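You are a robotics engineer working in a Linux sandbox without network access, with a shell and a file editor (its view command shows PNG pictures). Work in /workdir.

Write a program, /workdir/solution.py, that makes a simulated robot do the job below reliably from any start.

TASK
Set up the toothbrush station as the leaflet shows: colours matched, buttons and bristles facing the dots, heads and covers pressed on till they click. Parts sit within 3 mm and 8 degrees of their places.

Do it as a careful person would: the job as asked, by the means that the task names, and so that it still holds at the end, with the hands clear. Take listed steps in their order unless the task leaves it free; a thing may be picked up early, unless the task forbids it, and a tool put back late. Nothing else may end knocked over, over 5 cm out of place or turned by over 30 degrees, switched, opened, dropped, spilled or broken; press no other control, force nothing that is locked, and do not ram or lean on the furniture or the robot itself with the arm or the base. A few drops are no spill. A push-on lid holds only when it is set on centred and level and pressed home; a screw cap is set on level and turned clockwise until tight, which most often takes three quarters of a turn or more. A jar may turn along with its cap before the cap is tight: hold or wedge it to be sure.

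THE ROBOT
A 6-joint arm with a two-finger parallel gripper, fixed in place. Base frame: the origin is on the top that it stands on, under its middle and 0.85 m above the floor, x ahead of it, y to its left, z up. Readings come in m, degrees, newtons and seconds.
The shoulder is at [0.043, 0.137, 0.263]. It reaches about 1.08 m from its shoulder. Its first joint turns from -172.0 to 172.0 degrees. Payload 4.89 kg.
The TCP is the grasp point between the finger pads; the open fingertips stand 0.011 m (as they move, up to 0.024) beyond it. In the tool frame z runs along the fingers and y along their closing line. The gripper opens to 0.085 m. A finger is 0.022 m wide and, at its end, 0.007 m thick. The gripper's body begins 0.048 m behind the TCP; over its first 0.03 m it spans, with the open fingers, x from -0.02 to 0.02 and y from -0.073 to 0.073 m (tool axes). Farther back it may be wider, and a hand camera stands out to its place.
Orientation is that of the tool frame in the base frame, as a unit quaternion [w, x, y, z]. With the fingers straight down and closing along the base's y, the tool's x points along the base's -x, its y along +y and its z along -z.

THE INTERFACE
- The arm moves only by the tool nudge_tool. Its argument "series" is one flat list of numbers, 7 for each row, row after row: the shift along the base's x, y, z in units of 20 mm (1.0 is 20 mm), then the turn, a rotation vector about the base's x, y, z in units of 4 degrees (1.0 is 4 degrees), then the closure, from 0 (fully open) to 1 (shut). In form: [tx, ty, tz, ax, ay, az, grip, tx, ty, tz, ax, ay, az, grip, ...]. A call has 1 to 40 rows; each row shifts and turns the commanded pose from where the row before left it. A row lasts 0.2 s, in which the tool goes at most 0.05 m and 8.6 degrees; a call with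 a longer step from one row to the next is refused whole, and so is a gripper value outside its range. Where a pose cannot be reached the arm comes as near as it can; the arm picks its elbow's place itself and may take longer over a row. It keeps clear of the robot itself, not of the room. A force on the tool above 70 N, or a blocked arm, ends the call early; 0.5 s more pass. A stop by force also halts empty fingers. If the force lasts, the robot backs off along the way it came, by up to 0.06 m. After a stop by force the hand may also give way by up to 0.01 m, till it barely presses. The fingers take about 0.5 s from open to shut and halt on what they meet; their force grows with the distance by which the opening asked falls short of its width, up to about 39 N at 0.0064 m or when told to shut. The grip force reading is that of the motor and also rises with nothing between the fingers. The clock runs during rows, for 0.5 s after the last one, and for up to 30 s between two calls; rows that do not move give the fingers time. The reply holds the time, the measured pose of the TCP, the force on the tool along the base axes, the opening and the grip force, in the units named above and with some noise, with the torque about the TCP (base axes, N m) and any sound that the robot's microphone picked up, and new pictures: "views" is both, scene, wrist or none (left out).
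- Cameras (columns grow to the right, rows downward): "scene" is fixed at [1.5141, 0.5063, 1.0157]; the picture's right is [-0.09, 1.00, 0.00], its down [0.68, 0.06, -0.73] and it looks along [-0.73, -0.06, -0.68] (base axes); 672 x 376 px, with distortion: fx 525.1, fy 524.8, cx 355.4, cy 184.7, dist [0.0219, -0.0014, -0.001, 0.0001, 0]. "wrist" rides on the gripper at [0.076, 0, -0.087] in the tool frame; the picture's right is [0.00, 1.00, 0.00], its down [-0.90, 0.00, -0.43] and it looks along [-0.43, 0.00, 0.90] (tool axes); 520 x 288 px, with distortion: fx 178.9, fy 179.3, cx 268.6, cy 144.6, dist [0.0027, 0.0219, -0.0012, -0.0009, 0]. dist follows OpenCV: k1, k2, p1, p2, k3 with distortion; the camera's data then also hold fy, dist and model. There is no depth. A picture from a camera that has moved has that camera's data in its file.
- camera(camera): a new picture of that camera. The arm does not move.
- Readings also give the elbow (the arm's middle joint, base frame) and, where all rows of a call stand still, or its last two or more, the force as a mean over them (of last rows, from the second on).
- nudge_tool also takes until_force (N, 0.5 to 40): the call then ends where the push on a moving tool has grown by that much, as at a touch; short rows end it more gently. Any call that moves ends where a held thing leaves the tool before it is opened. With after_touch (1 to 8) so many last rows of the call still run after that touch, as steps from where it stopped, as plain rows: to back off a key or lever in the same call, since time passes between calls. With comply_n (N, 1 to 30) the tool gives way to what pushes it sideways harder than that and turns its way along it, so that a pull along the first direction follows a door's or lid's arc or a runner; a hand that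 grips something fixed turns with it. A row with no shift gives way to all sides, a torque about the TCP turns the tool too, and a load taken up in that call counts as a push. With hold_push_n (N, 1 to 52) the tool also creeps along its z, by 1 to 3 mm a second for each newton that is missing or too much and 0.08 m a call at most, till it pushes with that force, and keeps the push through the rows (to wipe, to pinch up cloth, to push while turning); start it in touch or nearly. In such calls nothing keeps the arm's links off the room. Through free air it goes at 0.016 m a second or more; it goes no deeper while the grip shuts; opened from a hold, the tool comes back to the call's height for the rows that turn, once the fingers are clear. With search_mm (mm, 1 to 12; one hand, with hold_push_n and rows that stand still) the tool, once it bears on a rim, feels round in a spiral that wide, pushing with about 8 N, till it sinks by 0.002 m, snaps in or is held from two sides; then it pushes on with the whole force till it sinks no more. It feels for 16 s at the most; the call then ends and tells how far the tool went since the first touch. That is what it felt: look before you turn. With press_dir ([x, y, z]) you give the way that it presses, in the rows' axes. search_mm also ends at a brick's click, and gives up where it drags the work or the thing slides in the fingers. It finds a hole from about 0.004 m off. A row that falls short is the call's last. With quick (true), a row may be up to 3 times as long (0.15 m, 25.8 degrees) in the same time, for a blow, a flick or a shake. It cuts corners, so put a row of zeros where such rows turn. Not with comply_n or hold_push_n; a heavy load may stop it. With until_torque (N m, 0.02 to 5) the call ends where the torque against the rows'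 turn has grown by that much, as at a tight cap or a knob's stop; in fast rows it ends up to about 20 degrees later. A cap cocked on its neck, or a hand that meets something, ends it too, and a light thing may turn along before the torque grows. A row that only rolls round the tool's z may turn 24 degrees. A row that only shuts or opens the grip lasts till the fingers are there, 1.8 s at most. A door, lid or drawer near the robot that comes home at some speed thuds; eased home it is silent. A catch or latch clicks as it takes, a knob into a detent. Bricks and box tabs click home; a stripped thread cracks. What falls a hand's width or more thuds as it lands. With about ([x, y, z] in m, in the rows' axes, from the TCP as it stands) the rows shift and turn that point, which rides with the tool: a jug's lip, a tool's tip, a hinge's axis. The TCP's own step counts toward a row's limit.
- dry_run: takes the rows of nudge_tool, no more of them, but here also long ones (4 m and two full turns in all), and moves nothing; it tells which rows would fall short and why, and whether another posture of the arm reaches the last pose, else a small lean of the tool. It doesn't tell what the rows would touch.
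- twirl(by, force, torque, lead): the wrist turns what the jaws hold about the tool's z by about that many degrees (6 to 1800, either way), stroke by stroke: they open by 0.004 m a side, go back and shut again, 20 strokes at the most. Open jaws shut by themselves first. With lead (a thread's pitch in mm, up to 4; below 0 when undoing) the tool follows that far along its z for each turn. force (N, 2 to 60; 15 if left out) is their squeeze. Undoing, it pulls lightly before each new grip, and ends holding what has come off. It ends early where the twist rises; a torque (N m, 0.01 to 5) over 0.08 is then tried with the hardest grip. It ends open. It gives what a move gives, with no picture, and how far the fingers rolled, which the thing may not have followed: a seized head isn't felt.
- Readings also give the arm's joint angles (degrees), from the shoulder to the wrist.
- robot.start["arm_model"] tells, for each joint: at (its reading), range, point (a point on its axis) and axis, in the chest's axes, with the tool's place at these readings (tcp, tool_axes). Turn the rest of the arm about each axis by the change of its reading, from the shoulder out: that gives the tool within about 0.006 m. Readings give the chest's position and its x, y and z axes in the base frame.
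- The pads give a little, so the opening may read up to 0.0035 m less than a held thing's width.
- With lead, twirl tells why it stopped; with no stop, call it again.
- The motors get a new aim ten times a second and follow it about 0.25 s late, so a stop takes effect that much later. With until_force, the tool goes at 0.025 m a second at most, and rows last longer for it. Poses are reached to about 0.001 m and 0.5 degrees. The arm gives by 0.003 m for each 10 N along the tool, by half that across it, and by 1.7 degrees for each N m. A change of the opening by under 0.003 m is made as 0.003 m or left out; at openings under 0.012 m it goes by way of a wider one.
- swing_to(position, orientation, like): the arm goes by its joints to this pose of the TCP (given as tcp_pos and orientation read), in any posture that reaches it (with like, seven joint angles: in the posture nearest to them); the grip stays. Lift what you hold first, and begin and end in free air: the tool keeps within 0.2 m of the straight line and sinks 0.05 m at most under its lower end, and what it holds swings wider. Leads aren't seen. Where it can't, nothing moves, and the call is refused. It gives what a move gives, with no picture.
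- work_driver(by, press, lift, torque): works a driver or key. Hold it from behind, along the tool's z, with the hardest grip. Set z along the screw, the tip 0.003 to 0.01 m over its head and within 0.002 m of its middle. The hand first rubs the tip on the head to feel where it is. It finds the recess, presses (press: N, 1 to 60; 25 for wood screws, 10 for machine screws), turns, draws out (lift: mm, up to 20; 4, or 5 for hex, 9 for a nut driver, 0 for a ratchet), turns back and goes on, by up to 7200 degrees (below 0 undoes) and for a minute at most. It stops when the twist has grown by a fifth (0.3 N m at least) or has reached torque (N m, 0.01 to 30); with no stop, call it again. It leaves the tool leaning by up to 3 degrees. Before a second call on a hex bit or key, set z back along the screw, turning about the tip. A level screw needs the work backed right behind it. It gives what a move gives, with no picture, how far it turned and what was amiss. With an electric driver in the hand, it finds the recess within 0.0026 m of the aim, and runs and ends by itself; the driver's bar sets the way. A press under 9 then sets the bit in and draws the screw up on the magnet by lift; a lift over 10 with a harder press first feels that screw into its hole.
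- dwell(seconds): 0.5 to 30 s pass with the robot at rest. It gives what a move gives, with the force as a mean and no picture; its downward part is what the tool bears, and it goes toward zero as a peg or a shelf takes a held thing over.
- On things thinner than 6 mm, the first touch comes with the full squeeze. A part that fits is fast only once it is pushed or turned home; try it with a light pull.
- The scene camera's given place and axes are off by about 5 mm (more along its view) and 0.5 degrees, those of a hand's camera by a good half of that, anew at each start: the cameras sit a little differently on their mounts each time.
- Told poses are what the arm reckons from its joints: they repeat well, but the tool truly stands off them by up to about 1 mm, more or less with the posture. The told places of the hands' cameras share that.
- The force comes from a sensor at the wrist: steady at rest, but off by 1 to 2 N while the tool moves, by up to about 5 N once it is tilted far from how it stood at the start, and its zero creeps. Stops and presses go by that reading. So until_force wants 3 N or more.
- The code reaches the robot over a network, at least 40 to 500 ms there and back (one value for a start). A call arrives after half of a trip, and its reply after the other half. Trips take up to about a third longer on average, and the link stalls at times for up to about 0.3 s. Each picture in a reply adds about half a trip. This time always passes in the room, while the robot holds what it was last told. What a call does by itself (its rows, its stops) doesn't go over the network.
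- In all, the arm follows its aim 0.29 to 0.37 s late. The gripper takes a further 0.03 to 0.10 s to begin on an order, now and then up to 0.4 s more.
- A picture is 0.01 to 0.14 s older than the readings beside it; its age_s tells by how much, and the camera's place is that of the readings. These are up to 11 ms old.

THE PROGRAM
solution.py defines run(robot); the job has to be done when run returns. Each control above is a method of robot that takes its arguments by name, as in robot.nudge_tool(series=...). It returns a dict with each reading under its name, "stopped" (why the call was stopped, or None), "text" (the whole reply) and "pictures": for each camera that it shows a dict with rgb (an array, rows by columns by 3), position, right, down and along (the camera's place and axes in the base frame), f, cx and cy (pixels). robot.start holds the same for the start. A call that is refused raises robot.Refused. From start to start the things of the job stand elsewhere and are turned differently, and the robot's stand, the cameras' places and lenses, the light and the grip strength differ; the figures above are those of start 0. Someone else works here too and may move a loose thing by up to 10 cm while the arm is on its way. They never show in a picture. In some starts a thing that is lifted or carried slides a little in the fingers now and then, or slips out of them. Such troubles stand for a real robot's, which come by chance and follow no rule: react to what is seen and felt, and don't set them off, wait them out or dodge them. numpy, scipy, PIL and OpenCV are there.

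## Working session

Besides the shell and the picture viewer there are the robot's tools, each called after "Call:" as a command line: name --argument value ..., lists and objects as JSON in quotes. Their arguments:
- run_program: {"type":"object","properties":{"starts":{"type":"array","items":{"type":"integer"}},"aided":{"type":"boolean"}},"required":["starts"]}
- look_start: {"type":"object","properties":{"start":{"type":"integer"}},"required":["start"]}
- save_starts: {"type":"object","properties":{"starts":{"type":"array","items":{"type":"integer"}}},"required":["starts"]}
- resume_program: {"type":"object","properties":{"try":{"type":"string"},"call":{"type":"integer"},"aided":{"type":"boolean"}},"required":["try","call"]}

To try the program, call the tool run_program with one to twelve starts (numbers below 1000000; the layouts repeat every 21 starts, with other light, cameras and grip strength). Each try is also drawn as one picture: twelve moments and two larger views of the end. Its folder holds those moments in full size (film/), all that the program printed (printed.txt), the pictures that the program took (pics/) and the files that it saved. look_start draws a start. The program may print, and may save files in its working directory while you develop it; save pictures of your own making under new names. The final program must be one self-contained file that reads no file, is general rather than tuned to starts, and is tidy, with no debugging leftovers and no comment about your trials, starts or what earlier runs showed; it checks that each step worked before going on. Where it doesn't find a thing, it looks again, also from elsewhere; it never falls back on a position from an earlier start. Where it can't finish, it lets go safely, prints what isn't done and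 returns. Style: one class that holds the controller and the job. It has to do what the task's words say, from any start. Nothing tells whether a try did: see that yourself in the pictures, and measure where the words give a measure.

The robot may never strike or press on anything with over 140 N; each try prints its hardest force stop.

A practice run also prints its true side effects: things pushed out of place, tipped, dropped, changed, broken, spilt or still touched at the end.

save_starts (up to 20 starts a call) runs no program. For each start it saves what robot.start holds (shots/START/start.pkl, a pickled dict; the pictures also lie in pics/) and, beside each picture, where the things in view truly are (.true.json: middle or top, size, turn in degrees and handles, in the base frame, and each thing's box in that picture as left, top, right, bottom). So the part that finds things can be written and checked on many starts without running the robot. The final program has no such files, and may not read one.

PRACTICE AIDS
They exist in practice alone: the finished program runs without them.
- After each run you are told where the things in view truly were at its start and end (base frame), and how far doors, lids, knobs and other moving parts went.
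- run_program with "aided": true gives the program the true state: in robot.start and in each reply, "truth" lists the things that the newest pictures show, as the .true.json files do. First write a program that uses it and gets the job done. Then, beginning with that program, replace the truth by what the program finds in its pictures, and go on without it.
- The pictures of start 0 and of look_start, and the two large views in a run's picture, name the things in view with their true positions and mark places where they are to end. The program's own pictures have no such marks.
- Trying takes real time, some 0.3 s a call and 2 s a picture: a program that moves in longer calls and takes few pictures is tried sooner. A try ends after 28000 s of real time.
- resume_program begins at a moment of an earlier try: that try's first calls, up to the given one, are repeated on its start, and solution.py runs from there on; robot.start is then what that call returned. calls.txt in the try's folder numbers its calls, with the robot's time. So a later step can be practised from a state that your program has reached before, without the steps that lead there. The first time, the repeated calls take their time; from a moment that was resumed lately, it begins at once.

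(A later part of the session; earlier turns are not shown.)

Call:
run_program --starts '[22,37,46,36,41,35,32,38,39,40,49,26]' --aided true

```text
start 22: the program ran to its end; ended at 1768 s after 649 calls; force stops 0; side effects: none; picture: runs/021_start22/film.png
truly, at the start (base frame, m): toothbrush dock middle [0.68, -0.054, 0.024], turned 97.0 degrees; bamboo deck plate middle [0.926, -0.075, 0.021], turned 2.0 degrees; blue toothbrush handle middle [0.421, 0.03, 0.076], turned 0.0 degrees; blue name ring middle [0.492, -0.09, 0.01], turned 0.0 degrees; pink toothbrush handle middle [0.491, 0.03, 0.076], turned 0.0 degrees; pink name ring middle [0.352, -0.091, 0.01], turned 0.0 degrees; green toothbrush handle middle [0.351, 0.029, 0.076], turned 0.0 degrees; green name ring middle [0.422, -0.09, 0.01], turned 0.0 degrees; white rinsing cup middle [1.004, 0.038, 0.049], turned -174.0 degrees; toothpaste tube with the red cap middle [1.087, -0.029, 0.068], turned -127.0 degrees; blue brush head middle [0.352, -0.031, 0.038], turned 0.0 degrees; clear head cover middle [0.848, 0.032, 0.03], turned 2.0 degrees; pink brush head middle [0.422, -0.031, 0.038], turned 0.0 degrees; clear head cover middle [0.898, 0.034, 0.03], turned 2.0 degrees; green brush head middle [0.492, -0.03, 0.038], turned 0.0 degrees; clear head cover middle [0.948, 0.036, 0.03], turned 2.0 degrees
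truly, at the end (base frame, m): toothbrush dock middle [0.68, -0.054, 0.024], turned 97.0 degrees; bamboo deck plate middle [0.681, -0.053, 0.037], turned 97.0 degrees; blue toothbrush handle middle [0.722, -0.111, 0.084], turned 96.0 degrees; blue name ring middle [0.723, -0.11, 0.13], turned 3.0 degrees; pink toothbrush handle middle [0.715, -0.05, 0.084], turned 96.0 degrees; pink name ring middle [0.715, -0.05, 0.13], turned 17.0 degrees; green toothbrush handle middle [0.707, 0.011, 0.084], turned 94.0 degrees; green name ring middle [0.708, 0.011, 0.13], turned 46.0 degrees; white rinsing cup middle [0.658, -0.097, 0.057], turned -174.0 degrees; toothpaste tube with the red cap middle [0.647, -0.012, 0.076], turned 99.0 degrees; blue brush head middle [0.723, -0.111, 0.166], turned 94.0 degrees; clear head cover middle [0.722, -0.111, 0.182], turned -20.0 degrees; pink brush head middle [0.715, -0.05, 0.166], turned 96.0 degrees; clear head cover middle [0.707, 0.011, 0.182], turned -3.0 degrees; green brush head middle [0.708, 0.011, 0.166], turned 96.0 degrees; clear head cover middle [0.715, -0.05, 0.182], turned -3.0 degrees
Setback: the blue head is not to be seen
Setback: the green handle is not to be seen
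Setback: the green handle is not to be seen
Setback: the green handle is not to be seen
Setback: the dock is not to be seen
The toothbrush station is set up.
ppla 1.4/0 | ccup 0.4 | ttub 0.7/2 | bhan 0.4/-1 | phan 0.8/-1 | ghan 0.8/-3 | brin 1.8 | prin 0.8 | grin 1.5 | bhea 1.2/-3 | phea 0.8/-1 | ghea 1.5/-1 | fcov 0.4 | scov 0.8 | tcov 0.8
notes ['the blue head is not to be seen', 'the green handle is not to be seen', 'the green handle is not to be seen', 'the green handle is not to be seen', 'the dock is not to be seen', 'search plate', 'twist'] cpu 355

start 37: the program ran to its end; ended at 1285 s after 565 calls; force stops 0; side effects: none; picture: runs/021_start37/film.png
truly, at the start (base frame, m): toothbrush dock middle [0.639, -0.053, 0.024], turned 105.0 degrees; bamboo deck plate middle [0.955, -0.063, 0.021], turned 1.0 degrees; blue toothbrush handle middle [0.418, 0.02, 0.076], turned 2.0 degrees; blue name ring middle [0.492, -0.097, 0.01], turned 2.0 degrees; pink toothbrush handle middle [0.488, 0.023, 0.076], turned 2.0 degrees; pink name ring middle [0.352, -0.102, 0.01], turned 2.0 degrees; green toothbrush handle middle [0.348, 0.018, 0.076], turned 2.0 degrees; green name ring middle [0.422, -0.099, 0.01], turned 2.0 degrees; white rinsing cup middle [1.116, 0.022, 0.049], turned -58.0 degrees; toothpaste tube with the red cap middle [1.106, -0.076, 0.068], turned 1.0 degrees; blue brush head middle [0.35, -0.042, 0.038], turned 2.0 degrees; clear head cover middle [0.88, 0.045, 0.03], turned 1.0 degrees; pink brush head middle [0.42, -0.04, 0.038], turned 2.0 degrees; clear head cover middle [0.93, 0.046, 0.03], turned 1.0 degrees; green brush head middle [0.49, -0.037, 0.038], turned 2.0 degrees; clear head cover middle [0.98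, 0.047, 0.03], turned 1.0 degrees
truly, at the end (base frame, m): toothbrush dock middle [0.639, -0.053, 0.024], turned 105.0 degrees; bamboo deck plate middle [0.638, -0.053, 0.037], turned 105.0 degrees; blue toothbrush handle middle [0.688, -0.105, 0.084], turned 106.0 degrees; blue name ring middle [0.689, -0.105, 0.13], turned 14.0 degrees; pink toothbrush handle middle [0.672, -0.045, 0.084], turned 102.0 degrees; pink name ring middle [0.672, -0.045, 0.13], turned 13.0 degrees; green toothbrush handle middle [0.657, 0.015, 0.084], turned 106.0 degrees; green name ring middle [0.657, 0.015, 0.13], turned 26.0 degrees; white rinsing cup middle [0.622, -0.099, 0.057], turned -44.0 degrees; toothpaste tube with the red cap middle [0.6, -0.018, 0.076], turned 107.0 degrees; blue brush head middle [0.689, -0.105, 0.166], turned 107.0 degrees; clear head cover middle [0.657, 0.015, 0.182], turned -7.0 degrees; pink brush head middle [0.673, -0.045, 0.166], turned 105.0 degrees; clear head cover middle [0.673, -0.045, 0.182], turned 17.0 degrees; green brush head middle [0.657, 0.015, 0.166], turned 106.0 degrees; clear head cover middle [0.688, -0.105, 0.182], turned -9.0 degrees
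The toothbrush station is set up.
ppla 1.0/0 | ccup 0.8 | ttub 1.6/2 | bhan 1.1/1 | phan 1.0/-3 | ghan 1.1/1 | brin 1.2 | prin 1.0 | grin 1.1 | bhea 1.2/2 | phea 1.1/0 | ghea 1.1/1 | fcov 1.1 | scov 1.1 | tcov 1.1
notes [] cpu 93

start 46: the program ran to its end; ended at 1264 s after 544 calls; force stops 0; side effects: none; picture: runs/021_start46/film.png
truly, at the start (base frame, m): toothbrush dock middle [0.488, -0.492, 0.024], turned -39.0 degrees; bamboo deck plate middle [0.659, -0.668, 0.021], turned -45.0 degrees; blue toothbrush handle middle [0.323, -0.219, 0.076], turned -41.0 degrees; blue name ring middle [0.296, -0.355, 0.01], turned -41.0 degrees; pink toothbrush handle middle [0.375, -0.265, 0.076], turned -41.0 degrees; pink name ring middle [0.191, -0.263, 0.01], turned -41.0 degrees; green toothbrush handle middle [0.27, -0.173, 0.076], turned -41.0 degrees; green name ring middle [0.243, -0.309, 0.01], turned -41.0 degrees; white rinsing cup middle [0.822, -0.713, 0.049], turned -45.0 degrees; toothpaste tube with the red cap middle [0.753, -0.786, 0.068], turned -45.0 degrees; blue brush head middle [0.23, -0.218, 0.038], turned -41.0 degrees; clear head cover middle [0.684, -0.539, 0.03], turned -45.0 degrees; pink brush head middle [0.283, -0.264, 0.038], turned -41.0 degrees; clear head cover middle [0.707, -0.576, 0.019], turned 103.0 degrees; green brush head middle [0.335, -0.311, 0.038], turned -41.0 degrees; clear head cover middle [0.755, -0.61, 0.03], turned -45.0 degrees
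truly, at the end (base frame, m): toothbrush dock middle [0.488, -0.492, 0.024], turned -39.0 degrees; bamboo deck plate middle [0.489, -0.491, 0.037], turned -39.0 degrees; blue toothbrush handle middle [0.418, -0.481, 0.084], turned -39.0 degrees; blue name ring middle [0.418, -0.481, 0.13], turned -23.0 degrees; pink toothbrush handle middle [0.467, -0.52, 0.084], turned -39.0 degrees; pink name ring middle [0.467, -0.52, 0.13], turned -25.0 degrees; green toothbrush handle middle [0.515, -0.558, 0.084], turned -39.0 degrees; green name ring middle [0.515, -0.558, 0.13], turned -44.0 degrees; white rinsing cup middle [0.475, -0.445, 0.057], turned -55.0 degrees; toothpaste tube with the red cap middle [0.541, -0.499, 0.076], turned -38.0 degrees; blue brush head middle [0.418, -0.481, 0.166], turned -39.0 degrees; clear head cover middle [0.418, -0.481, 0.182], turned -56.0 degrees; pink brush head middle [0.467, -0.52, 0.166], turned -41.0 degrees; clear head cover middle [0.515, -0.558, 0.182], turned -99.0 degrees; green brush head middle [0.514, -0.558, 0.166], turned -40.0 degrees; clear head cover middle [0.467, -0.519, 0.182], turned -57.0 degrees
The toothbrush station is set up.
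ppla 1.4/0 | ccup 0.9 | ttub 0.7/1 | bhan 1.2/0 | phan 1.4/0 | ghan 0.6/0 | brin 1.2 | prin 1.4 | grin 0.6 | bhea 1.2/0 | phea 1.4/-2 | ghea 0.5/-1 | fcov 1.2 | scov 0.7 | tcov 0.6
notes ['moved cover1', 'moved cup', 'search cup', 'twist'] cpu 87

start 36: the program ran to its end; ended at 1209 s after 539 calls; force stops 0; side effects: none; picture: runs/021_start36/film.png
truly, at the start (base frame, m): toothbrush dock middle [0.685, -0.081, 0.024], turned -175.0 degrees; bamboo deck plate middle [0.928, -0.075, 0.021], turned -1.0 degrees; blue toothbrush handle middle [0.42, 0.017, 0.076], turned 4.0 degrees; blue name ring middle [0.499, -0.097, 0.01], turned 4.0 degrees; pink toothbrush handle middle [0.49, 0.022, 0.076], turned 4.0 degrees; pink name ring middle [0.359, -0.108, 0.01], turned 4.0 degrees; green toothbrush handle middle [0.35, 0.012, 0.076], turned 4.0 degrees; green name ring middle [0.429, -0.103, 0.01], turned 4.0 degrees; white rinsing cup middle [1.076, 0.006, 0.049], turned -1.0 degrees; toothpaste tube with the red cap middle [1.094, -0.064, 0.068], turned 129.0 degrees; blue brush head middle [0.355, -0.049, 0.038], turned 4.0 degrees; clear head cover middle [0.856, 0.036, 0.03], turned -1.0 degrees; pink brush head middle [0.425, -0.043, 0.038], turned 4.0 degrees; clear head cover middle [0.907, 0.02, 0.019], turned -87.0 degrees; green brush head middle [0.494, -0.038, 0.038], turned 4.0 degrees; clear head cover middle [0.956, 0.034, 0.03], turned -1.0 degrees
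truly, at the end (base frame, m): toothbrush dock middle [0.685, -0.081, 0.024], turned -175.0 degrees; bamboo deck plate middle [0.684, -0.081, 0.037], turned -174.0 degrees; blue toothbrush handle middle [0.743, -0.041, 0.084], turned -175.0 degrees; blue name ring middle [0.743, -0.041, 0.13], turned 28.0 degrees; pink toothbrush handle middle [0.682, -0.046, 0.084], turned -173.0 degrees; pink name ring middle [0.681, -0.046, 0.13], turned 23.0 degrees; green toothbrush handle middle [0.62, -0.053, 0.084], turned -176.0 degrees; green name ring middle [0.619, -0.053, 0.13], turned 18.0 degrees; white rinsing cup middle [0.728, -0.104, 0.057], turned 19.0 degrees; toothpaste tube with the red cap middle [0.643, -0.113, 0.076], turned -171.0 degrees; blue brush head middle [0.743, -0.04, 0.166], turned -177.0 degrees; clear head cover middle [0.682, -0.046, 0.182], turned -2.0 degrees; pink brush head middle [0.682, -0.046, 0.166], turned -175.0 degrees; clear head cover middle [0.62, -0.053, 0.182], turned 174.0 degrees; green brush head middle [0.62, -0.052, 0.166], turned -179.0 degrees; clear head cover middle [0.743, -0.041, 0.182], turned 2.0 degrees
The toothbrush station is set up.
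ppla 1.0/1 | ccup 1.2 | ttub 0.8/4 | bhan 0.8/0 | phan 0.6/2 | ghan 1.0/-1 | brin 0.8 | prin 1.2 | grin 1.6 | bhea 1.4/-2 | phea 0.6/0 | ghea 0.2/-4 | fcov 0.8 | scov 0.6 | tcov 1.0
notes ['moved cover1', 'twist'] cpu 84

start 41: the program ran to its end; ended at 158 s after 44 calls; force stops 0; side effects: none; picture: runs/021_start41/film.png
truly, at the start (base frame, m): toothbrush dock middle [0.64, -0.035, 0.024], turned 77.0 degrees; bamboo deck plate middle [0.941, -0.071, 0.021], turned 2.0 degrees; blue toothbrush handle middle [0.407, 0.027, 0.076], turned 2.0 degrees; blue name ring middle [0.481, -0.09, 0.01], turned 2.0 degrees; pink toothbrush handle middle [0.477, 0.029, 0.076], turned 2.0 degrees; pink name ring middle [0.341, -0.095, 0.01], turned 2.0 degrees; green toothbrush handle middle [0.337, 0.025, 0.076], turned 2.0 degrees; green name ring middle [0.411, -0.093, 0.01], turned 2.0 degrees; white rinsing cup middle [1.085, 0.017, 0.049], turned 2.0 degrees; toothpaste tube with the red cap middle [1.091, -0.083, 0.068], turned 2.0 degrees; blue brush head middle [0.339, -0.036, 0.038], turned 2.0 degrees; clear head cover middle [0.865, 0.036, 0.03], turned 2.0 degrees; pink brush head middle [0.409, -0.033, 0.038], turned 2.0 degrees; clear head cover middle [0.915, 0.037, 0.03], turned 2.0 degrees; green brush head middle [0.479, -0.031, 0.038], turned 2.0 degrees; clear head cover middle [0.965, 0.039, 0.03], turned 2.0 degrees
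truly, at the end (base frame, m): toothbrush dock middle [0.64, -0.035, 0.024], turned 77.0 degrees; bamboo deck plate middle [0.941, -0.071, 0.021], turned 2.0 degrees; blue toothbrush handle middle [0.407, 0.027, 0.076], turned 2.0 degrees; blue name ring middle [0.481, -0.09, 0.01], turned 2.0 degrees; pink toothbrush handle middle [0.477, 0.029, 0.076], turned 2.0 degrees; pink name ring middle [0.341, -0.095, 0.01], turned 2.0 degrees; green toothbrush handle middle [0.337, 0.025, 0.076], turned 2.0 degrees; green name ring middle [0.411, -0.093, 0.01], turned 2.0 degrees; white rinsing cup middle [1.085, 0.017, 0.049], turned 2.0 degrees; toothpaste tube with the red cap middle [1.091, -0.083, 0.068], turned 2.0 degrees; blue brush head middle [0.339, -0.036, 0.038], turned 2.0 degrees; clear head cover middle [0.865, 0.036, 0.03], turned 2.0 degrees; pink brush head middle [0.409, -0.033, 0.038], turned 2.0 degrees; clear head cover middle [0.915, 0.037, 0.03], turned 2.0 degrees; green brush head middle [0.479, -0.031, 0.038], turned 2.0 degrees; clear head cover middle [0.965, 0.039, 0.03], turned 2.0 degrees
Setback: the plate is not to be seen
Setback: the leaflet is not to be seen
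Setback: the leaflet is not to be seen
Setback: the leaflet is not to be seen
Setback: the leaflet is not to be seen
Setback: the leaflet is not to be seen
Setback: the leaflet is not to be seen
Setback: the leaflet is not to be seen
Stopped: too many tries at the survey of the bench
Not done: plate, cup, tube, blue handle, pink handle, green handle, blue ring, pink ring, green ring, blue head, pink head, green head, first cover, second cover, third cover
ppla 303.6/-75!! | ccup 488.3!! | ttub 477.9/-75!! | bhan 284.3/-75!! | phan 209.5/-75!! | ghan 350.7/-75!! | brin 215.6!! | prin 357.4!! | grin 321.1!! | bhea 351.7/-75!! | phea 294.1/-75!! | ghea 249.5/-75!! | fcov 290.9!! | scov 256.8!! | tcov 234.4!!
notes ['the plate is not to be seen', 'the leaflet is not to be seen', 'the leaflet is not to be seen', 'the leaflet is not to be seen', 'the leaflet is not to be seen', 'the leaflet is not to be seen', 'the leaflet is not to be seen', 'the leaflet is not to be seen'] cpu 70

start 35: the program ran to its end; ended at 2413 s after 947 calls; force stops 0; side effects: none; picture: runs/021_start35/film.png
truly, at the start (base frame, m): toothbrush dock middle [0.733, -0.057, 0.024], turned -103.0 degrees; bamboo deck plate middle [0.938, -0.057, 0.021], turned 0.0 degrees; blue toothbrush handle middle [0.408, 0.022, 0.076], turned 6.0 degrees; blue name ring middle [0.491, -0.09, 0.01], turned 6.0 degrees; pink toothbrush handle middle [0.477, 0.029, 0.076], turned 6.0 degrees; pink name ring middle [0.352, -0.106, 0.01], turned 6.0 degrees; green toothbrush handle middle [0.338, 0.014, 0.076], turned 6.0 degrees; green name ring middle [0.421, -0.098, 0.01], turned 6.0 degrees; white rinsing cup middle [1.085, 0.027, 0.049], turned 0.0 degrees; toothpaste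 tube with the red cap middle [1.088, -0.073, 0.068], turned 0.0 degrees; blue brush head middle [0.345, -0.046, 0.038], turned 6.0 degrees; clear head cover middle [0.995, 0.215, 0.013], turned -43.0 degrees; pink brush head middle [0.415, -0.038, 0.038], turned 6.0 degrees; clear head cover middle [0.915, 0.053, 0.03], turned 0.0 degrees; green brush head middle [0.484, -0.031, 0.038], turned 6.0 degrees; clear head cover middle [0.965, 0.053, 0.03], turned 0.0 degrees
truly, at the end (base frame, m): toothbrush dock middle [0.733, -0.057, 0.024], turned -103.0 degrees; bamboo deck plate middle [0.734, -0.056, 0.037], turned -103.0 degrees; blue toothbrush handle middle [0.714, 0.011, 0.084], turned -100.0 degrees; blue name ring middle [0.714, 0.011, 0.13], turned 56.0 degrees; pink toothbrush handle middle [0.7, -0.049, 0.084], turned -105.0 degrees; pink name ring middle [0.7, -0.05, 0.13], turned 14.0 degrees; green toothbrush handle middle [0.685, -0.11, 0.084], turned -103.0 degrees; green name ring middle [0.685, -0.11, 0.13], turned 19.0 degrees; white rinsing cup middle [0.77, -0.024, 0.057], turned 23.0 degrees; toothpaste tube with the red cap middle [0.749, -0.107, 0.076], turned -103.0 degrees; blue brush head middle [0.714, 0.011, 0.166], turned -102.0 degrees; clear head cover middle [0.921, 0.0, 0.03], turned -104.0 degrees; pink brush head middle [0.699, -0.049, 0.166], turned -104.0 degrees; clear head cover middle [0.917, 0.053, 0.03], turned 0.0 degrees; green brush head middle [0.685, -0.11, 0.166], turned -102.0 degrees; clear head cover middle [0.967, 0.053, 0.03], turned 0.0 degrees
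Setback: the plate did not come up
Setback: the pink ring is no longer where it was
Setback: the green head does not go into its place
Setback: the hand can't get at the first cover
Setback: the hand can't get at the first cover
Setback: the hand can't get at the first cover
Setback: the hand can't get at the first cover
Setback: the hand can't get at the first cover
Setback: the hand can't get at the first cover
Setback: the hand can't get at the first cover
Setback: the hand can't get at the first cover
Stopped: too many tries at the first cover
Not done: first cover, second cover, third cover
ppla 1.4/0 | ccup 1.2 | ttub 0.7/0 | bhan 0.7/3 | phan 0.7/-2 | ghan 0.6/0 | brin 0.7 | prin 1.0 | grin 0.6 | bhea 0.7/1 | phea 0.5/-1 | ghea 0.6/1 | fcov 257.6!! | scov 273.2!! | tcov 301.0!!
notes ['the plate did not come up', 'search ', 'search green ring', 'the pink ring is no longer where it was', 'search ', 'search blue head', 'the green head does not go into its place', 'search ', "the hand can't get at the first cover", 'search ', "the hand can't get at the first cover", 'search ', "the hand can't get at the first cover", 'search ', "the hand can't get at the first cover", 'search ', "the hand can't get at the first cover", 'search ', "the hand can't get at the first cover", 'search ', "the hand can't get at the first cover", 'search ', "the hand can't get at the first cover"] cpu 165

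start 32: the program ran to its end; ended at 1612 s after 643 calls; force stops 0; side effects: none; picture: runs/021_start32/film.png
truly, at the start (base frame, m): toothbrush dock middle [0.681, -0.022, 0.024], turned 20.0 degrees; bamboo deck plate middle [0.958, -0.07, 0.021], turned 4.0 degrees; blue toothbrush handle middle [0.407, 0.016, 0.076], turned -3.0 degrees; blue name ring middle [0.47, -0.108, 0.01], turned -3.0 degrees; pink toothbrush handle middle [0.477, 0.012, 0.076], turned -3.0 degrees; pink name ring middle [0.33, -0.1, 0.01], turned -3.0 degrees; green toothbrush handle middle [0.337, 0.02, 0.076], turned -3.0 degrees; green name ring middle [0.4, -0.104, 0.01], turned -3.0 degrees; white rinsing cup middle [1.113, 0.049, 0.049], turned -5.0 degrees; toothpaste tube with the red cap middle [1.108, -0.077, 0.068], turned 4.0 degrees; blue brush head middle [0.334, -0.04, 0.038], turned -3.0 degrees; clear head cover middle [1.02, 0.028, 0.019], turned -169.0 degrees; pink brush head middle [0.404, -0.044, 0.038], turned -3.0 degrees; clear head cover middle [0.888, 0.035, 0.018], turned 15.0 degrees; green brush head middle [0.473, -0.048, 0.038], turned -3.0 degrees; clear head cover middle [0.944, 0.041, 0.018], turned -88.0 degrees
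truly, at the end (base frame, m): toothbrush dock middle [0.674, -0.081, 0.024], turned 21.0 degrees; bamboo deck plate middle [0.673, -0.081, 0.037], turned 21.0 degrees; blue toothbrush handle middle [0.628, -0.135, 0.084], turned 24.0 degrees; blue name ring middle [0.628, -0.135, 0.13], turned 3.0 degrees; pink toothbrush handle middle [0.687, -0.113, 0.084], turned 22.0 degrees; pink name ring middle [0.687, -0.113, 0.13], turned -3.0 degrees; green toothbrush handle middle [0.745, -0.091, 0.084], turned 21.0 degrees; green name ring middle [0.745, -0.091, 0.13], turned 16.0 degrees; white rinsing cup middle [0.627, -0.069, 0.057], turned 20.0 degrees; toothpaste tube with the red cap middle [0.706, -0.039, 0.076], turned 21.0 degrees; blue brush head middle [0.628, -0.136, 0.166], turned 22.0 degrees; clear head cover middle [0.628, -0.135, 0.182], turned -99.0 degrees; pink brush head middle [0.687, -0.113, 0.166], turned 21.0 degrees; clear head cover middle [0.744, -0.091, 0.182], turned 66.0 degrees; green brush head middle [0.745, -0.091, 0.166], turned 21.0 degrees; clear head cover middle [0.687, -0.113, 0.182], turned 13.0 degrees
The toothbrush station is set up.
ppla 1.0/0 | ccup 0.7 | ttub 0.3/0 | bhan 0.6/3 | phan 0.7/1 | ghan 0.8/0 | brin 0.6 | prin 0.7 | grin 0.8 | bhea 0.7/1 | phea 0.7/0 | ghea 0.8/0 | fcov 0.6 | scov 0.7 | tcov 0.2
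notes ['moved dock', 'search dock'] cpu 111

start 38: the program ran to its end; ended at 1292 s after 577 calls; force stops 0; side effects: none; picture: runs/021_start38/film.png
truly, at the start (base frame, m): toothbrush dock middle [0.476, 0.407, 0.024], turned 49.0 degrees; bamboo deck plate middle [0.692, 0.591, 0.021], turned 47.0 degrees; blue toothbrush handle middle [0.264, 0.282, 0.076], turned 42.0 degrees; blue name ring middle [0.397, 0.241, 0.01], turned 42.0 degrees; pink toothbrush handle middle [0.315, 0.329, 0.076], turned 42.0 degrees; pink name ring middle [0.293, 0.146, 0.01], turned 42.0 degrees; green toothbrush handle middle [0.212, 0.235, 0.076], turned 42.0 degrees; green name ring middle [0.345, 0.194, 0.01], turned 42.0 degrees; white rinsing cup middle [0.73, 0.756, 0.049], turned 47.0 degrees; toothpaste tube with the red cap middle [0.805, 0.691, 0.068], turned 47.0 degrees; blue brush head middle [0.253, 0.19, 0.038], turned 42.0 degrees; clear head cover middle [0.562, 0.612, 0.03], turned 47.0 degrees; pink brush head middle [0.305, 0.238, 0.038], turned 42.0 degrees; clear head cover middle [0.67, 0.712, 0.019], turned 63.0 degrees; green brush head middle [0.356, 0.285, 0.038], turned 42.0 degrees; clear head cover middle [0.629, 0.685, 0.03], turned 47.0 degrees
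truly, at the end (base frame, m): toothbrush dock middle [0.476, 0.407, 0.024], turned 49.0 degrees; bamboo deck plate middle [0.476, 0.408, 0.037], turned 49.0 degrees; blue toothbrush handle middle [0.461, 0.337, 0.084], turned 49.0 degrees; blue name ring middle [0.461, 0.337, 0.13], turned 59.0 degrees; pink toothbrush handle middle [0.502, 0.383, 0.084], turned 49.0 degrees; pink name ring middle [0.502, 0.383, 0.13], turned 47.0 degrees; green toothbrush handle middle [0.543, 0.432, 0.084], turned 48.0 degrees; green name ring middle [0.543, 0.432, 0.13], turned 60.0 degrees; white rinsing cup middle [0.429, 0.395, 0.057], turned 78.0 degrees; toothpaste tube with the red cap middle [0.485, 0.459, 0.076], turned 50.0 degrees; blue brush head middle [0.461, 0.337, 0.166], turned 49.0 degrees; clear head cover middle [0.543, 0.432, 0.182], turned 35.0 degrees; pink brush head middle [0.502, 0.383, 0.166], turned 49.0 degrees; clear head cover middle [0.502, 0.384, 0.182], turned -61.0 degrees; green brush head middle [0.543, 0.431, 0.166], turned 49.0 degrees; clear head cover middle [0.461, 0.337, 0.182], turned 43.0 degrees
The toothbrush station is set up.
ppla 1.0/0 | ccup 0.1 | ttub 0.2/1 | bhan 0.7/0 | phan 1.4/0 | ghan 0.9/-1 | brin 0.7 | prin 1.4 | grin 0.9 | bhea 0.7/0 | phea 1.4/0 | ghea 0.3/0 | fcov 0.7 | scov 0.4 | tcov 0.9
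notes ['moved cover1', 'moved cup', 'search cup', 'search blue ring'] cpu 94

start 39: the program ran to its end; ended at 1529 s after 594 calls; force stops 0; side effects: none; picture: runs/021_start39/film.png
truly, at the start (base frame, m): toothbrush dock middle [0.687, -0.042, 0.024], turned -156.0 degrees; bamboo deck plate middle [0.948, -0.068, 0.021], turned 2.0 degrees; blue toothbrush handle middle [0.422, 0.017, 0.076], turned -1.0 degrees; blue name ring middle [0.49, -0.104, 0.01], turned -1.0 degrees; pink toothbrush handle middle [0.492, 0.016, 0.076], turned -1.0 degrees; pink name ring middle [0.35, -0.101, 0.01], turned -1.0 degrees; green toothbrush handle middle [0.352, 0.019, 0.076], turned -1.0 degrees; green name ring middle [0.42, -0.103, 0.01], turned -1.0 degrees; white rinsing cup middle [1.107, 0.011, 0.049], turned -30.0 degrees; toothpaste tube with the red cap middle [1.099, -0.078, 0.068], turned 2.0 degrees; blue brush head middle [0.351, -0.042, 0.038], turned -1.0 degrees; clear head cover middle [0.871, 0.038, 0.03], turned 2.0 degrees; pink brush head middle [0.421, -0.043, 0.038], turned -1.0 degrees; clear head cover middle [0.921, 0.04, 0.03], turned 2.0 degrees; green brush head middle [0.491, -0.044, 0.038], turned -1.0 degrees; clear head cover middle [0.986, 0.048, 0.019], turned -107.0 degrees
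truly, at the end (base frame, m): toothbrush dock middle [0.687, -0.042, 0.024], turned -156.0 degrees; bamboo deck plate middle [0.688, -0.042, 0.037], turned -156.0 degrees; blue toothbrush handle middle [0.73, 0.014, 0.084], turned -156.0 degrees; blue name ring middle [0.73, 0.014, 0.13], turned 10.0 degrees; pink toothbrush handle middle [0.673, -0.011, 0.084], turned -155.0 degrees; pink name ring middle [0.673, -0.011, 0.13], turned 23.0 degrees; green toothbrush handle middle [0.618, -0.035, 0.084], turned -156.0 degrees; green name ring middle [0.618, -0.035, 0.13], turned 13.0 degrees; white rinsing cup middle [0.735, -0.051, 0.057], turned 2.0 degrees; toothpaste tube with the red cap middle [0.658, -0.085, 0.076], turned -166.0 degrees; blue brush head middle [0.73, 0.015, 0.166], turned -157.0 degrees; clear head cover middle [0.673, -0.011, 0.182], turned 5.0 degrees; pink brush head middle [0.673, -0.01, 0.166], turned -156.0 degrees; clear head cover middle [0.73, 0.014, 0.182], turned -4.0 degrees; green brush head middle [0.617, -0.035, 0.166], turned -157.0 degrees; clear head cover middle [0.618, -0.035, 0.182], turned -84.0 degrees
Setback: the arm was stopped on its way: stopped in row 4: the held thing left the tool; the commanded pose is now the measured one
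Setback: the pink handle slipped out
The toothbrush station is set up.
ppla 1.0/0 | ccup 0.3 | ttub 1.0/-10!! | bhan 0.8/0 | phan 0.5/1 | ghan 1.8/0 | brin 0.8 | prin 0.5 | grin 1.8 | bhea 0.5/-1 | phea 0.5/0 | ghea 1.0/-1 | fcov 0.8 | scov 0.5 | tcov 1.8
notes ['moved cover2', 'the arm was stopped on its way: stopped in row 4: the held thing left the tool; the comman', 'search plate', 'the pink handle slipped out', 'search '] cpu 89

start 40: the program ran to its end; ended at 1108 s after 499 calls; force stops 0; side effects: none; picture: runs/021_start40/film.png
truly, at the start (base frame, m): toothbrush dock middle [0.664, -0.05, 0.024], turned -63.0 degrees; bamboo deck plate middle [0.956, -0.077, 0.021], turned 1.0 degrees; blue toothbrush handle middle [0.402, 0.017, 0.076], turned -2.0 degrees; blue name ring middle [0.468, -0.106, 0.01], turned -2.0 degrees; pink toothbrush handle middle [0.472, 0.014, 0.076], turned -2.0 degrees; pink name ring middle [0.328, -0.101, 0.01], turned -2.0 degrees; green toothbrush handle middle [0.332, 0.019, 0.076], turned -2.0 degrees; green name ring middle [0.398, -0.103, 0.01], turned -2.0 degrees; white rinsing cup middle [1.101, 0.01, 0.049], turned 1.0 degrees; toothpaste tube with the red cap middle [1.087, -0.062, 0.068], turned 98.0 degrees; blue brush head middle [0.33, -0.042, 0.038], turned -2.0 degrees; clear head cover middle [0.881, 0.031, 0.03], turned 1.0 degrees; pink brush head middle [0.4, -0.044, 0.038], turned -2.0 degrees; clear head cover middle [0.931, 0.032, 0.03], turned 1.0 degrees; green brush head middle [0.47, -0.046, 0.038], turned -2.0 degrees; clear head cover middle [0.981, 0.033, 0.03], turned 1.0 degrees
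truly, at the end (base frame, m): toothbrush dock middle [0.664, -0.05, 0.024], turned -63.0 degrees; bamboo deck plate middle [0.664, -0.05, 0.037], turned -64.0 degrees; blue toothbrush handle middle [0.606, -0.01, 0.084], turned -62.0 degrees; blue name ring middle [0.606, -0.01, 0.13], turned 28.0 degrees; pink toothbrush handle middle [0.634, -0.066, 0.084], turned -63.0 degrees; pink name ring middle [0.634, -0.066, 0.13], turned 14.0 degrees; green toothbrush handle middle [0.661, -0.122, 0.084], turned -65.0 degrees; green name ring middle [0.661, -0.122, 0.13], turned 9.0 degrees; white rinsing cup middle [0.672, -0.003, 0.057], turned 64.0 degrees; toothpaste tube with the red cap middle [0.71, -0.079, 0.076], turned -64.0 degrees; blue brush head middle [0.606, -0.011, 0.166], turned -63.0 degrees; clear head cover middle [0.661, -0.122, 0.182], turned -6.0 degrees; pink brush head middle [0.634, -0.066, 0.166], turned -63.0 degrees; clear head cover middle [0.634, -0.066, 0.182], turned -2.0 degrees; green brush head middle [0.661, -0.122, 0.166], turned -64.0 degrees; clear head cover middle [0.606, -0.01, 0.182], turned -1.0 degrees
The toothbrush station is set up.
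ppla 0.0/-1 | ccup 2.0 | ttub 1.8/-1 | bhan 1.0/1 | phan 0.8/0 | ghan 1.2/-2 | brin 1.0 | prin 0.8 | grin 1.2 | bhea 1.1/0 | phea 0.8/0 | ghea 1.2/-1 | fcov 1.0 | scov 0.8 | tcov 1.2
notes [] cpu 74

start 49: the program ran to its end; ended at 1274 s after 561 calls; force stops 0; side effects: none; picture: runs/021_start49/film.png
truly, at the start (base frame, m): toothbrush dock middle [0.444, -0.438, 0.024], turned 133.0 degrees; bamboo deck plate middle [0.634, -0.647, 0.021], turned -45.0 degrees; blue toothbrush handle middle [0.319, -0.218, 0.076], turned -42.0 degrees; blue name ring middle [0.289, -0.354, 0.01], turned -42.0 degrees; pink toothbrush handle middle [0.37, -0.265, 0.076], turned -42.0 degrees; pink name ring middle [0.186, -0.26, 0.01], turned -42.0 degrees; green toothbrush handle middle [0.267, -0.171, 0.076], turned -42.0 degrees; green name ring middle [0.238, -0.307, 0.01], turned -42.0 degrees; white rinsing cup middle [0.797, -0.691, 0.049], turned -45.0 degrees; toothpaste tube with the red cap middle [0.728, -0.764, 0.068], turned -45.0 degrees; blue brush head middle [0.226, -0.216, 0.038], turned -42.0 degrees; clear head cover middle [0.659, -0.518, 0.03], turned -45.0 degrees; pink brush head middle [0.278, -0.263, 0.038], turned -42.0 degrees; clear head cover middle [0.751, -0.634, 0.019], turned -127.0 degrees; green brush head middle [0.33, -0.31, 0.038], turned -42.0 degrees; clear head cover middle [0.73, -0.588, 0.03], turned -45.0 degrees
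truly, at the end (base frame, m): toothbrush dock middle [0.444, -0.438, 0.024], turned 133.0 degrees; bamboo deck plate middle [0.445, -0.439, 0.037], turned 133.0 degrees; blue toothbrush handle middle [0.512, -0.459, 0.084], turned 132.0 degrees; blue name ring middle [0.512, -0.459, 0.13], turned -16.0 degrees; pink toothbrush handle middle [0.47, -0.415, 0.084], turned 131.0 degrees; pink name ring middle [0.47, -0.415, 0.13], turned -31.0 degrees; green toothbrush handle middle [0.428, -0.369, 0.084], turned 133.0 degrees; green name ring middle [0.428, -0.369, 0.13], turned -15.0 degrees; white rinsing cup middle [0.453, -0.486, 0.057], turned -19.0 degrees; toothpaste tube with the red cap middle [0.394, -0.425, 0.076], turned 134.0 degrees; blue brush head middle [0.512, -0.459, 0.166], turned 133.0 degrees; clear head cover middle [0.47, -0.415, 0.182], turned -46.0 degrees; pink brush head middle [0.47, -0.415, 0.166], turned 133.0 degrees; clear head cover middle [0.428, -0.369, 0.182], turned -124.0 degrees; green brush head middle [0.428, -0.369, 0.166], turned 148.0 degrees; clear head cover middle [0.512, -0.459, 0.182], turned -47.0 degrees
The toothbrush station is set up.
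ppla 1.4/0 | ccup 1.8 | ttub 1.4/1 | bhan 0.9/-1 | phan 0.9/-2 | ghan 1.1/0 | brin 0.9 | prin 0.9 | grin 1.1 | bhea 0.9/0 | phea 0.9/0 | ghea 1.1/15!! | fcov 0.9 | scov 0.9 | tcov 1.1
notes ['moved cover1'] cpu 83

start 26: the program ran to its end; ended at 1311 s after 563 calls; force stops 0; side effects: none; picture: runs/021_start26/film.png
truly, at the start (base frame, m): toothbrush dock middle [0.457, -0.538, 0.024], turned -55.0 degrees; bamboo deck plate middle [0.623, -0.703, 0.021], turned -45.0 degrees; blue toothbrush handle middle [0.317, -0.285, 0.076], turned -42.0 degrees; blue name ring middle [0.29, -0.421, 0.01], turned -42.0 degrees; pink toothbrush handle middle [0.37, -0.331, 0.076], turned -42.0 degrees; pink name ring middle [0.185, -0.328, 0.01], turned -42.0 degrees; green toothbrush handle middle [0.265, -0.238, 0.076], turned -42.0 degrees; green name ring middle [0.238, -0.375, 0.01], turned -42.0 degrees; white rinsing cup middle [0.786, -0.748, 0.049], turned -45.0 degrees; toothpaste tube with the red cap middle [0.718, -0.821, 0.068], turned -45.0 degrees; blue brush head middle [0.225, -0.284, 0.038], turned -42.0 degrees; clear head cover middle [0.649, -0.574, 0.03], turned -45.0 degrees; pink brush head middle [0.277, -0.33, 0.038], turned -42.0 degrees; clear head cover middle [0.744, -0.695, 0.019], turned -122.0 degrees; green brush head middle [0.329, -0.377, 0.038], turned -42.0 degrees; clear head cover middle [0.708, -0.624, 0.019], turned 126.0 degrees
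truly, at the end (base frame, m): toothbrush dock middle [0.457, -0.538, 0.024], turned -55.0 degrees; bamboo deck plate middle [0.457, -0.538, 0.037], turned -55.0 degrees; blue toothbrush handle middle [0.393, -0.507, 0.084], turned -57.0 degrees; blue name ring middle [0.393, -0.507, 0.13], turned -22.0 degrees; pink toothbrush handle middle [0.428, -0.558, 0.084], turned -53.0 degrees; pink name ring middle [0.428, -0.559, 0.13], turned -26.0 degrees; green toothbrush handle middle [0.465, -0.609, 0.084], turned -52.0 degrees; green name ring middle [0.465, -0.608, 0.13], turned -21.0 degrees; white rinsing cup middle [0.457, -0.49, 0.057], turned 3.0 degrees; toothpaste tube with the red cap middle [0.505, -0.56, 0.076], turned -54.0 degrees; blue brush head middle [0.393, -0.507, 0.166], turned -56.0 degrees; clear head cover middle [0.393, -0.507, 0.182], turned -52.0 degrees; pink brush head middle [0.428, -0.559, 0.166], turned -53.0 degrees; clear head cover middle [0.428, -0.558, 0.182], turned -169.0 degrees; green brush head middle [0.464, -0.609, 0.166], turned -52.0 degrees; clear head cover middle [0.464, -0.609, 0.182], turned -133.0 degrees
The toothbrush station is set up.
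ppla 0.0/0 | ccup 0.7 | ttub 1.0/1 | bhan 0.2/-2 | phan 0.8/2 | ghan 0.8/3 | brin 0.2 | prin 1.4 | grin 0.9 | bhea 0.2/-1 | phea 1.4/2 | ghea 0.5/3 | fcov 0.2 | scov 0.8 | tcov 0.5
notes ['moved cover1', 'twist'] cpu 89
```

```bash
cd /workdir && ls && wc -l src/* && ls runs | tail -20
```

```text
build.sh
dev
pics
runs
shots
solution.py
src
start0
tmp
  119 src/00_head.py
  337 src/10_arm.py
   40 src/20_look.py
  293 src/30_vision.py
  199 src/35_find.py
  337 src/40_hands.py
  208 src/50_see.py
  133 src/60_job.py
 1666 total
019_start18
019_start19
019_start20
019_start25
019_start28
019_start5
019_start9
020_start19
021_start22
021_start26
021_start32
021_start35
021_start36
021_start37
021_start38
021_start39
021_start40
021_start41
021_start46
021_start49
```

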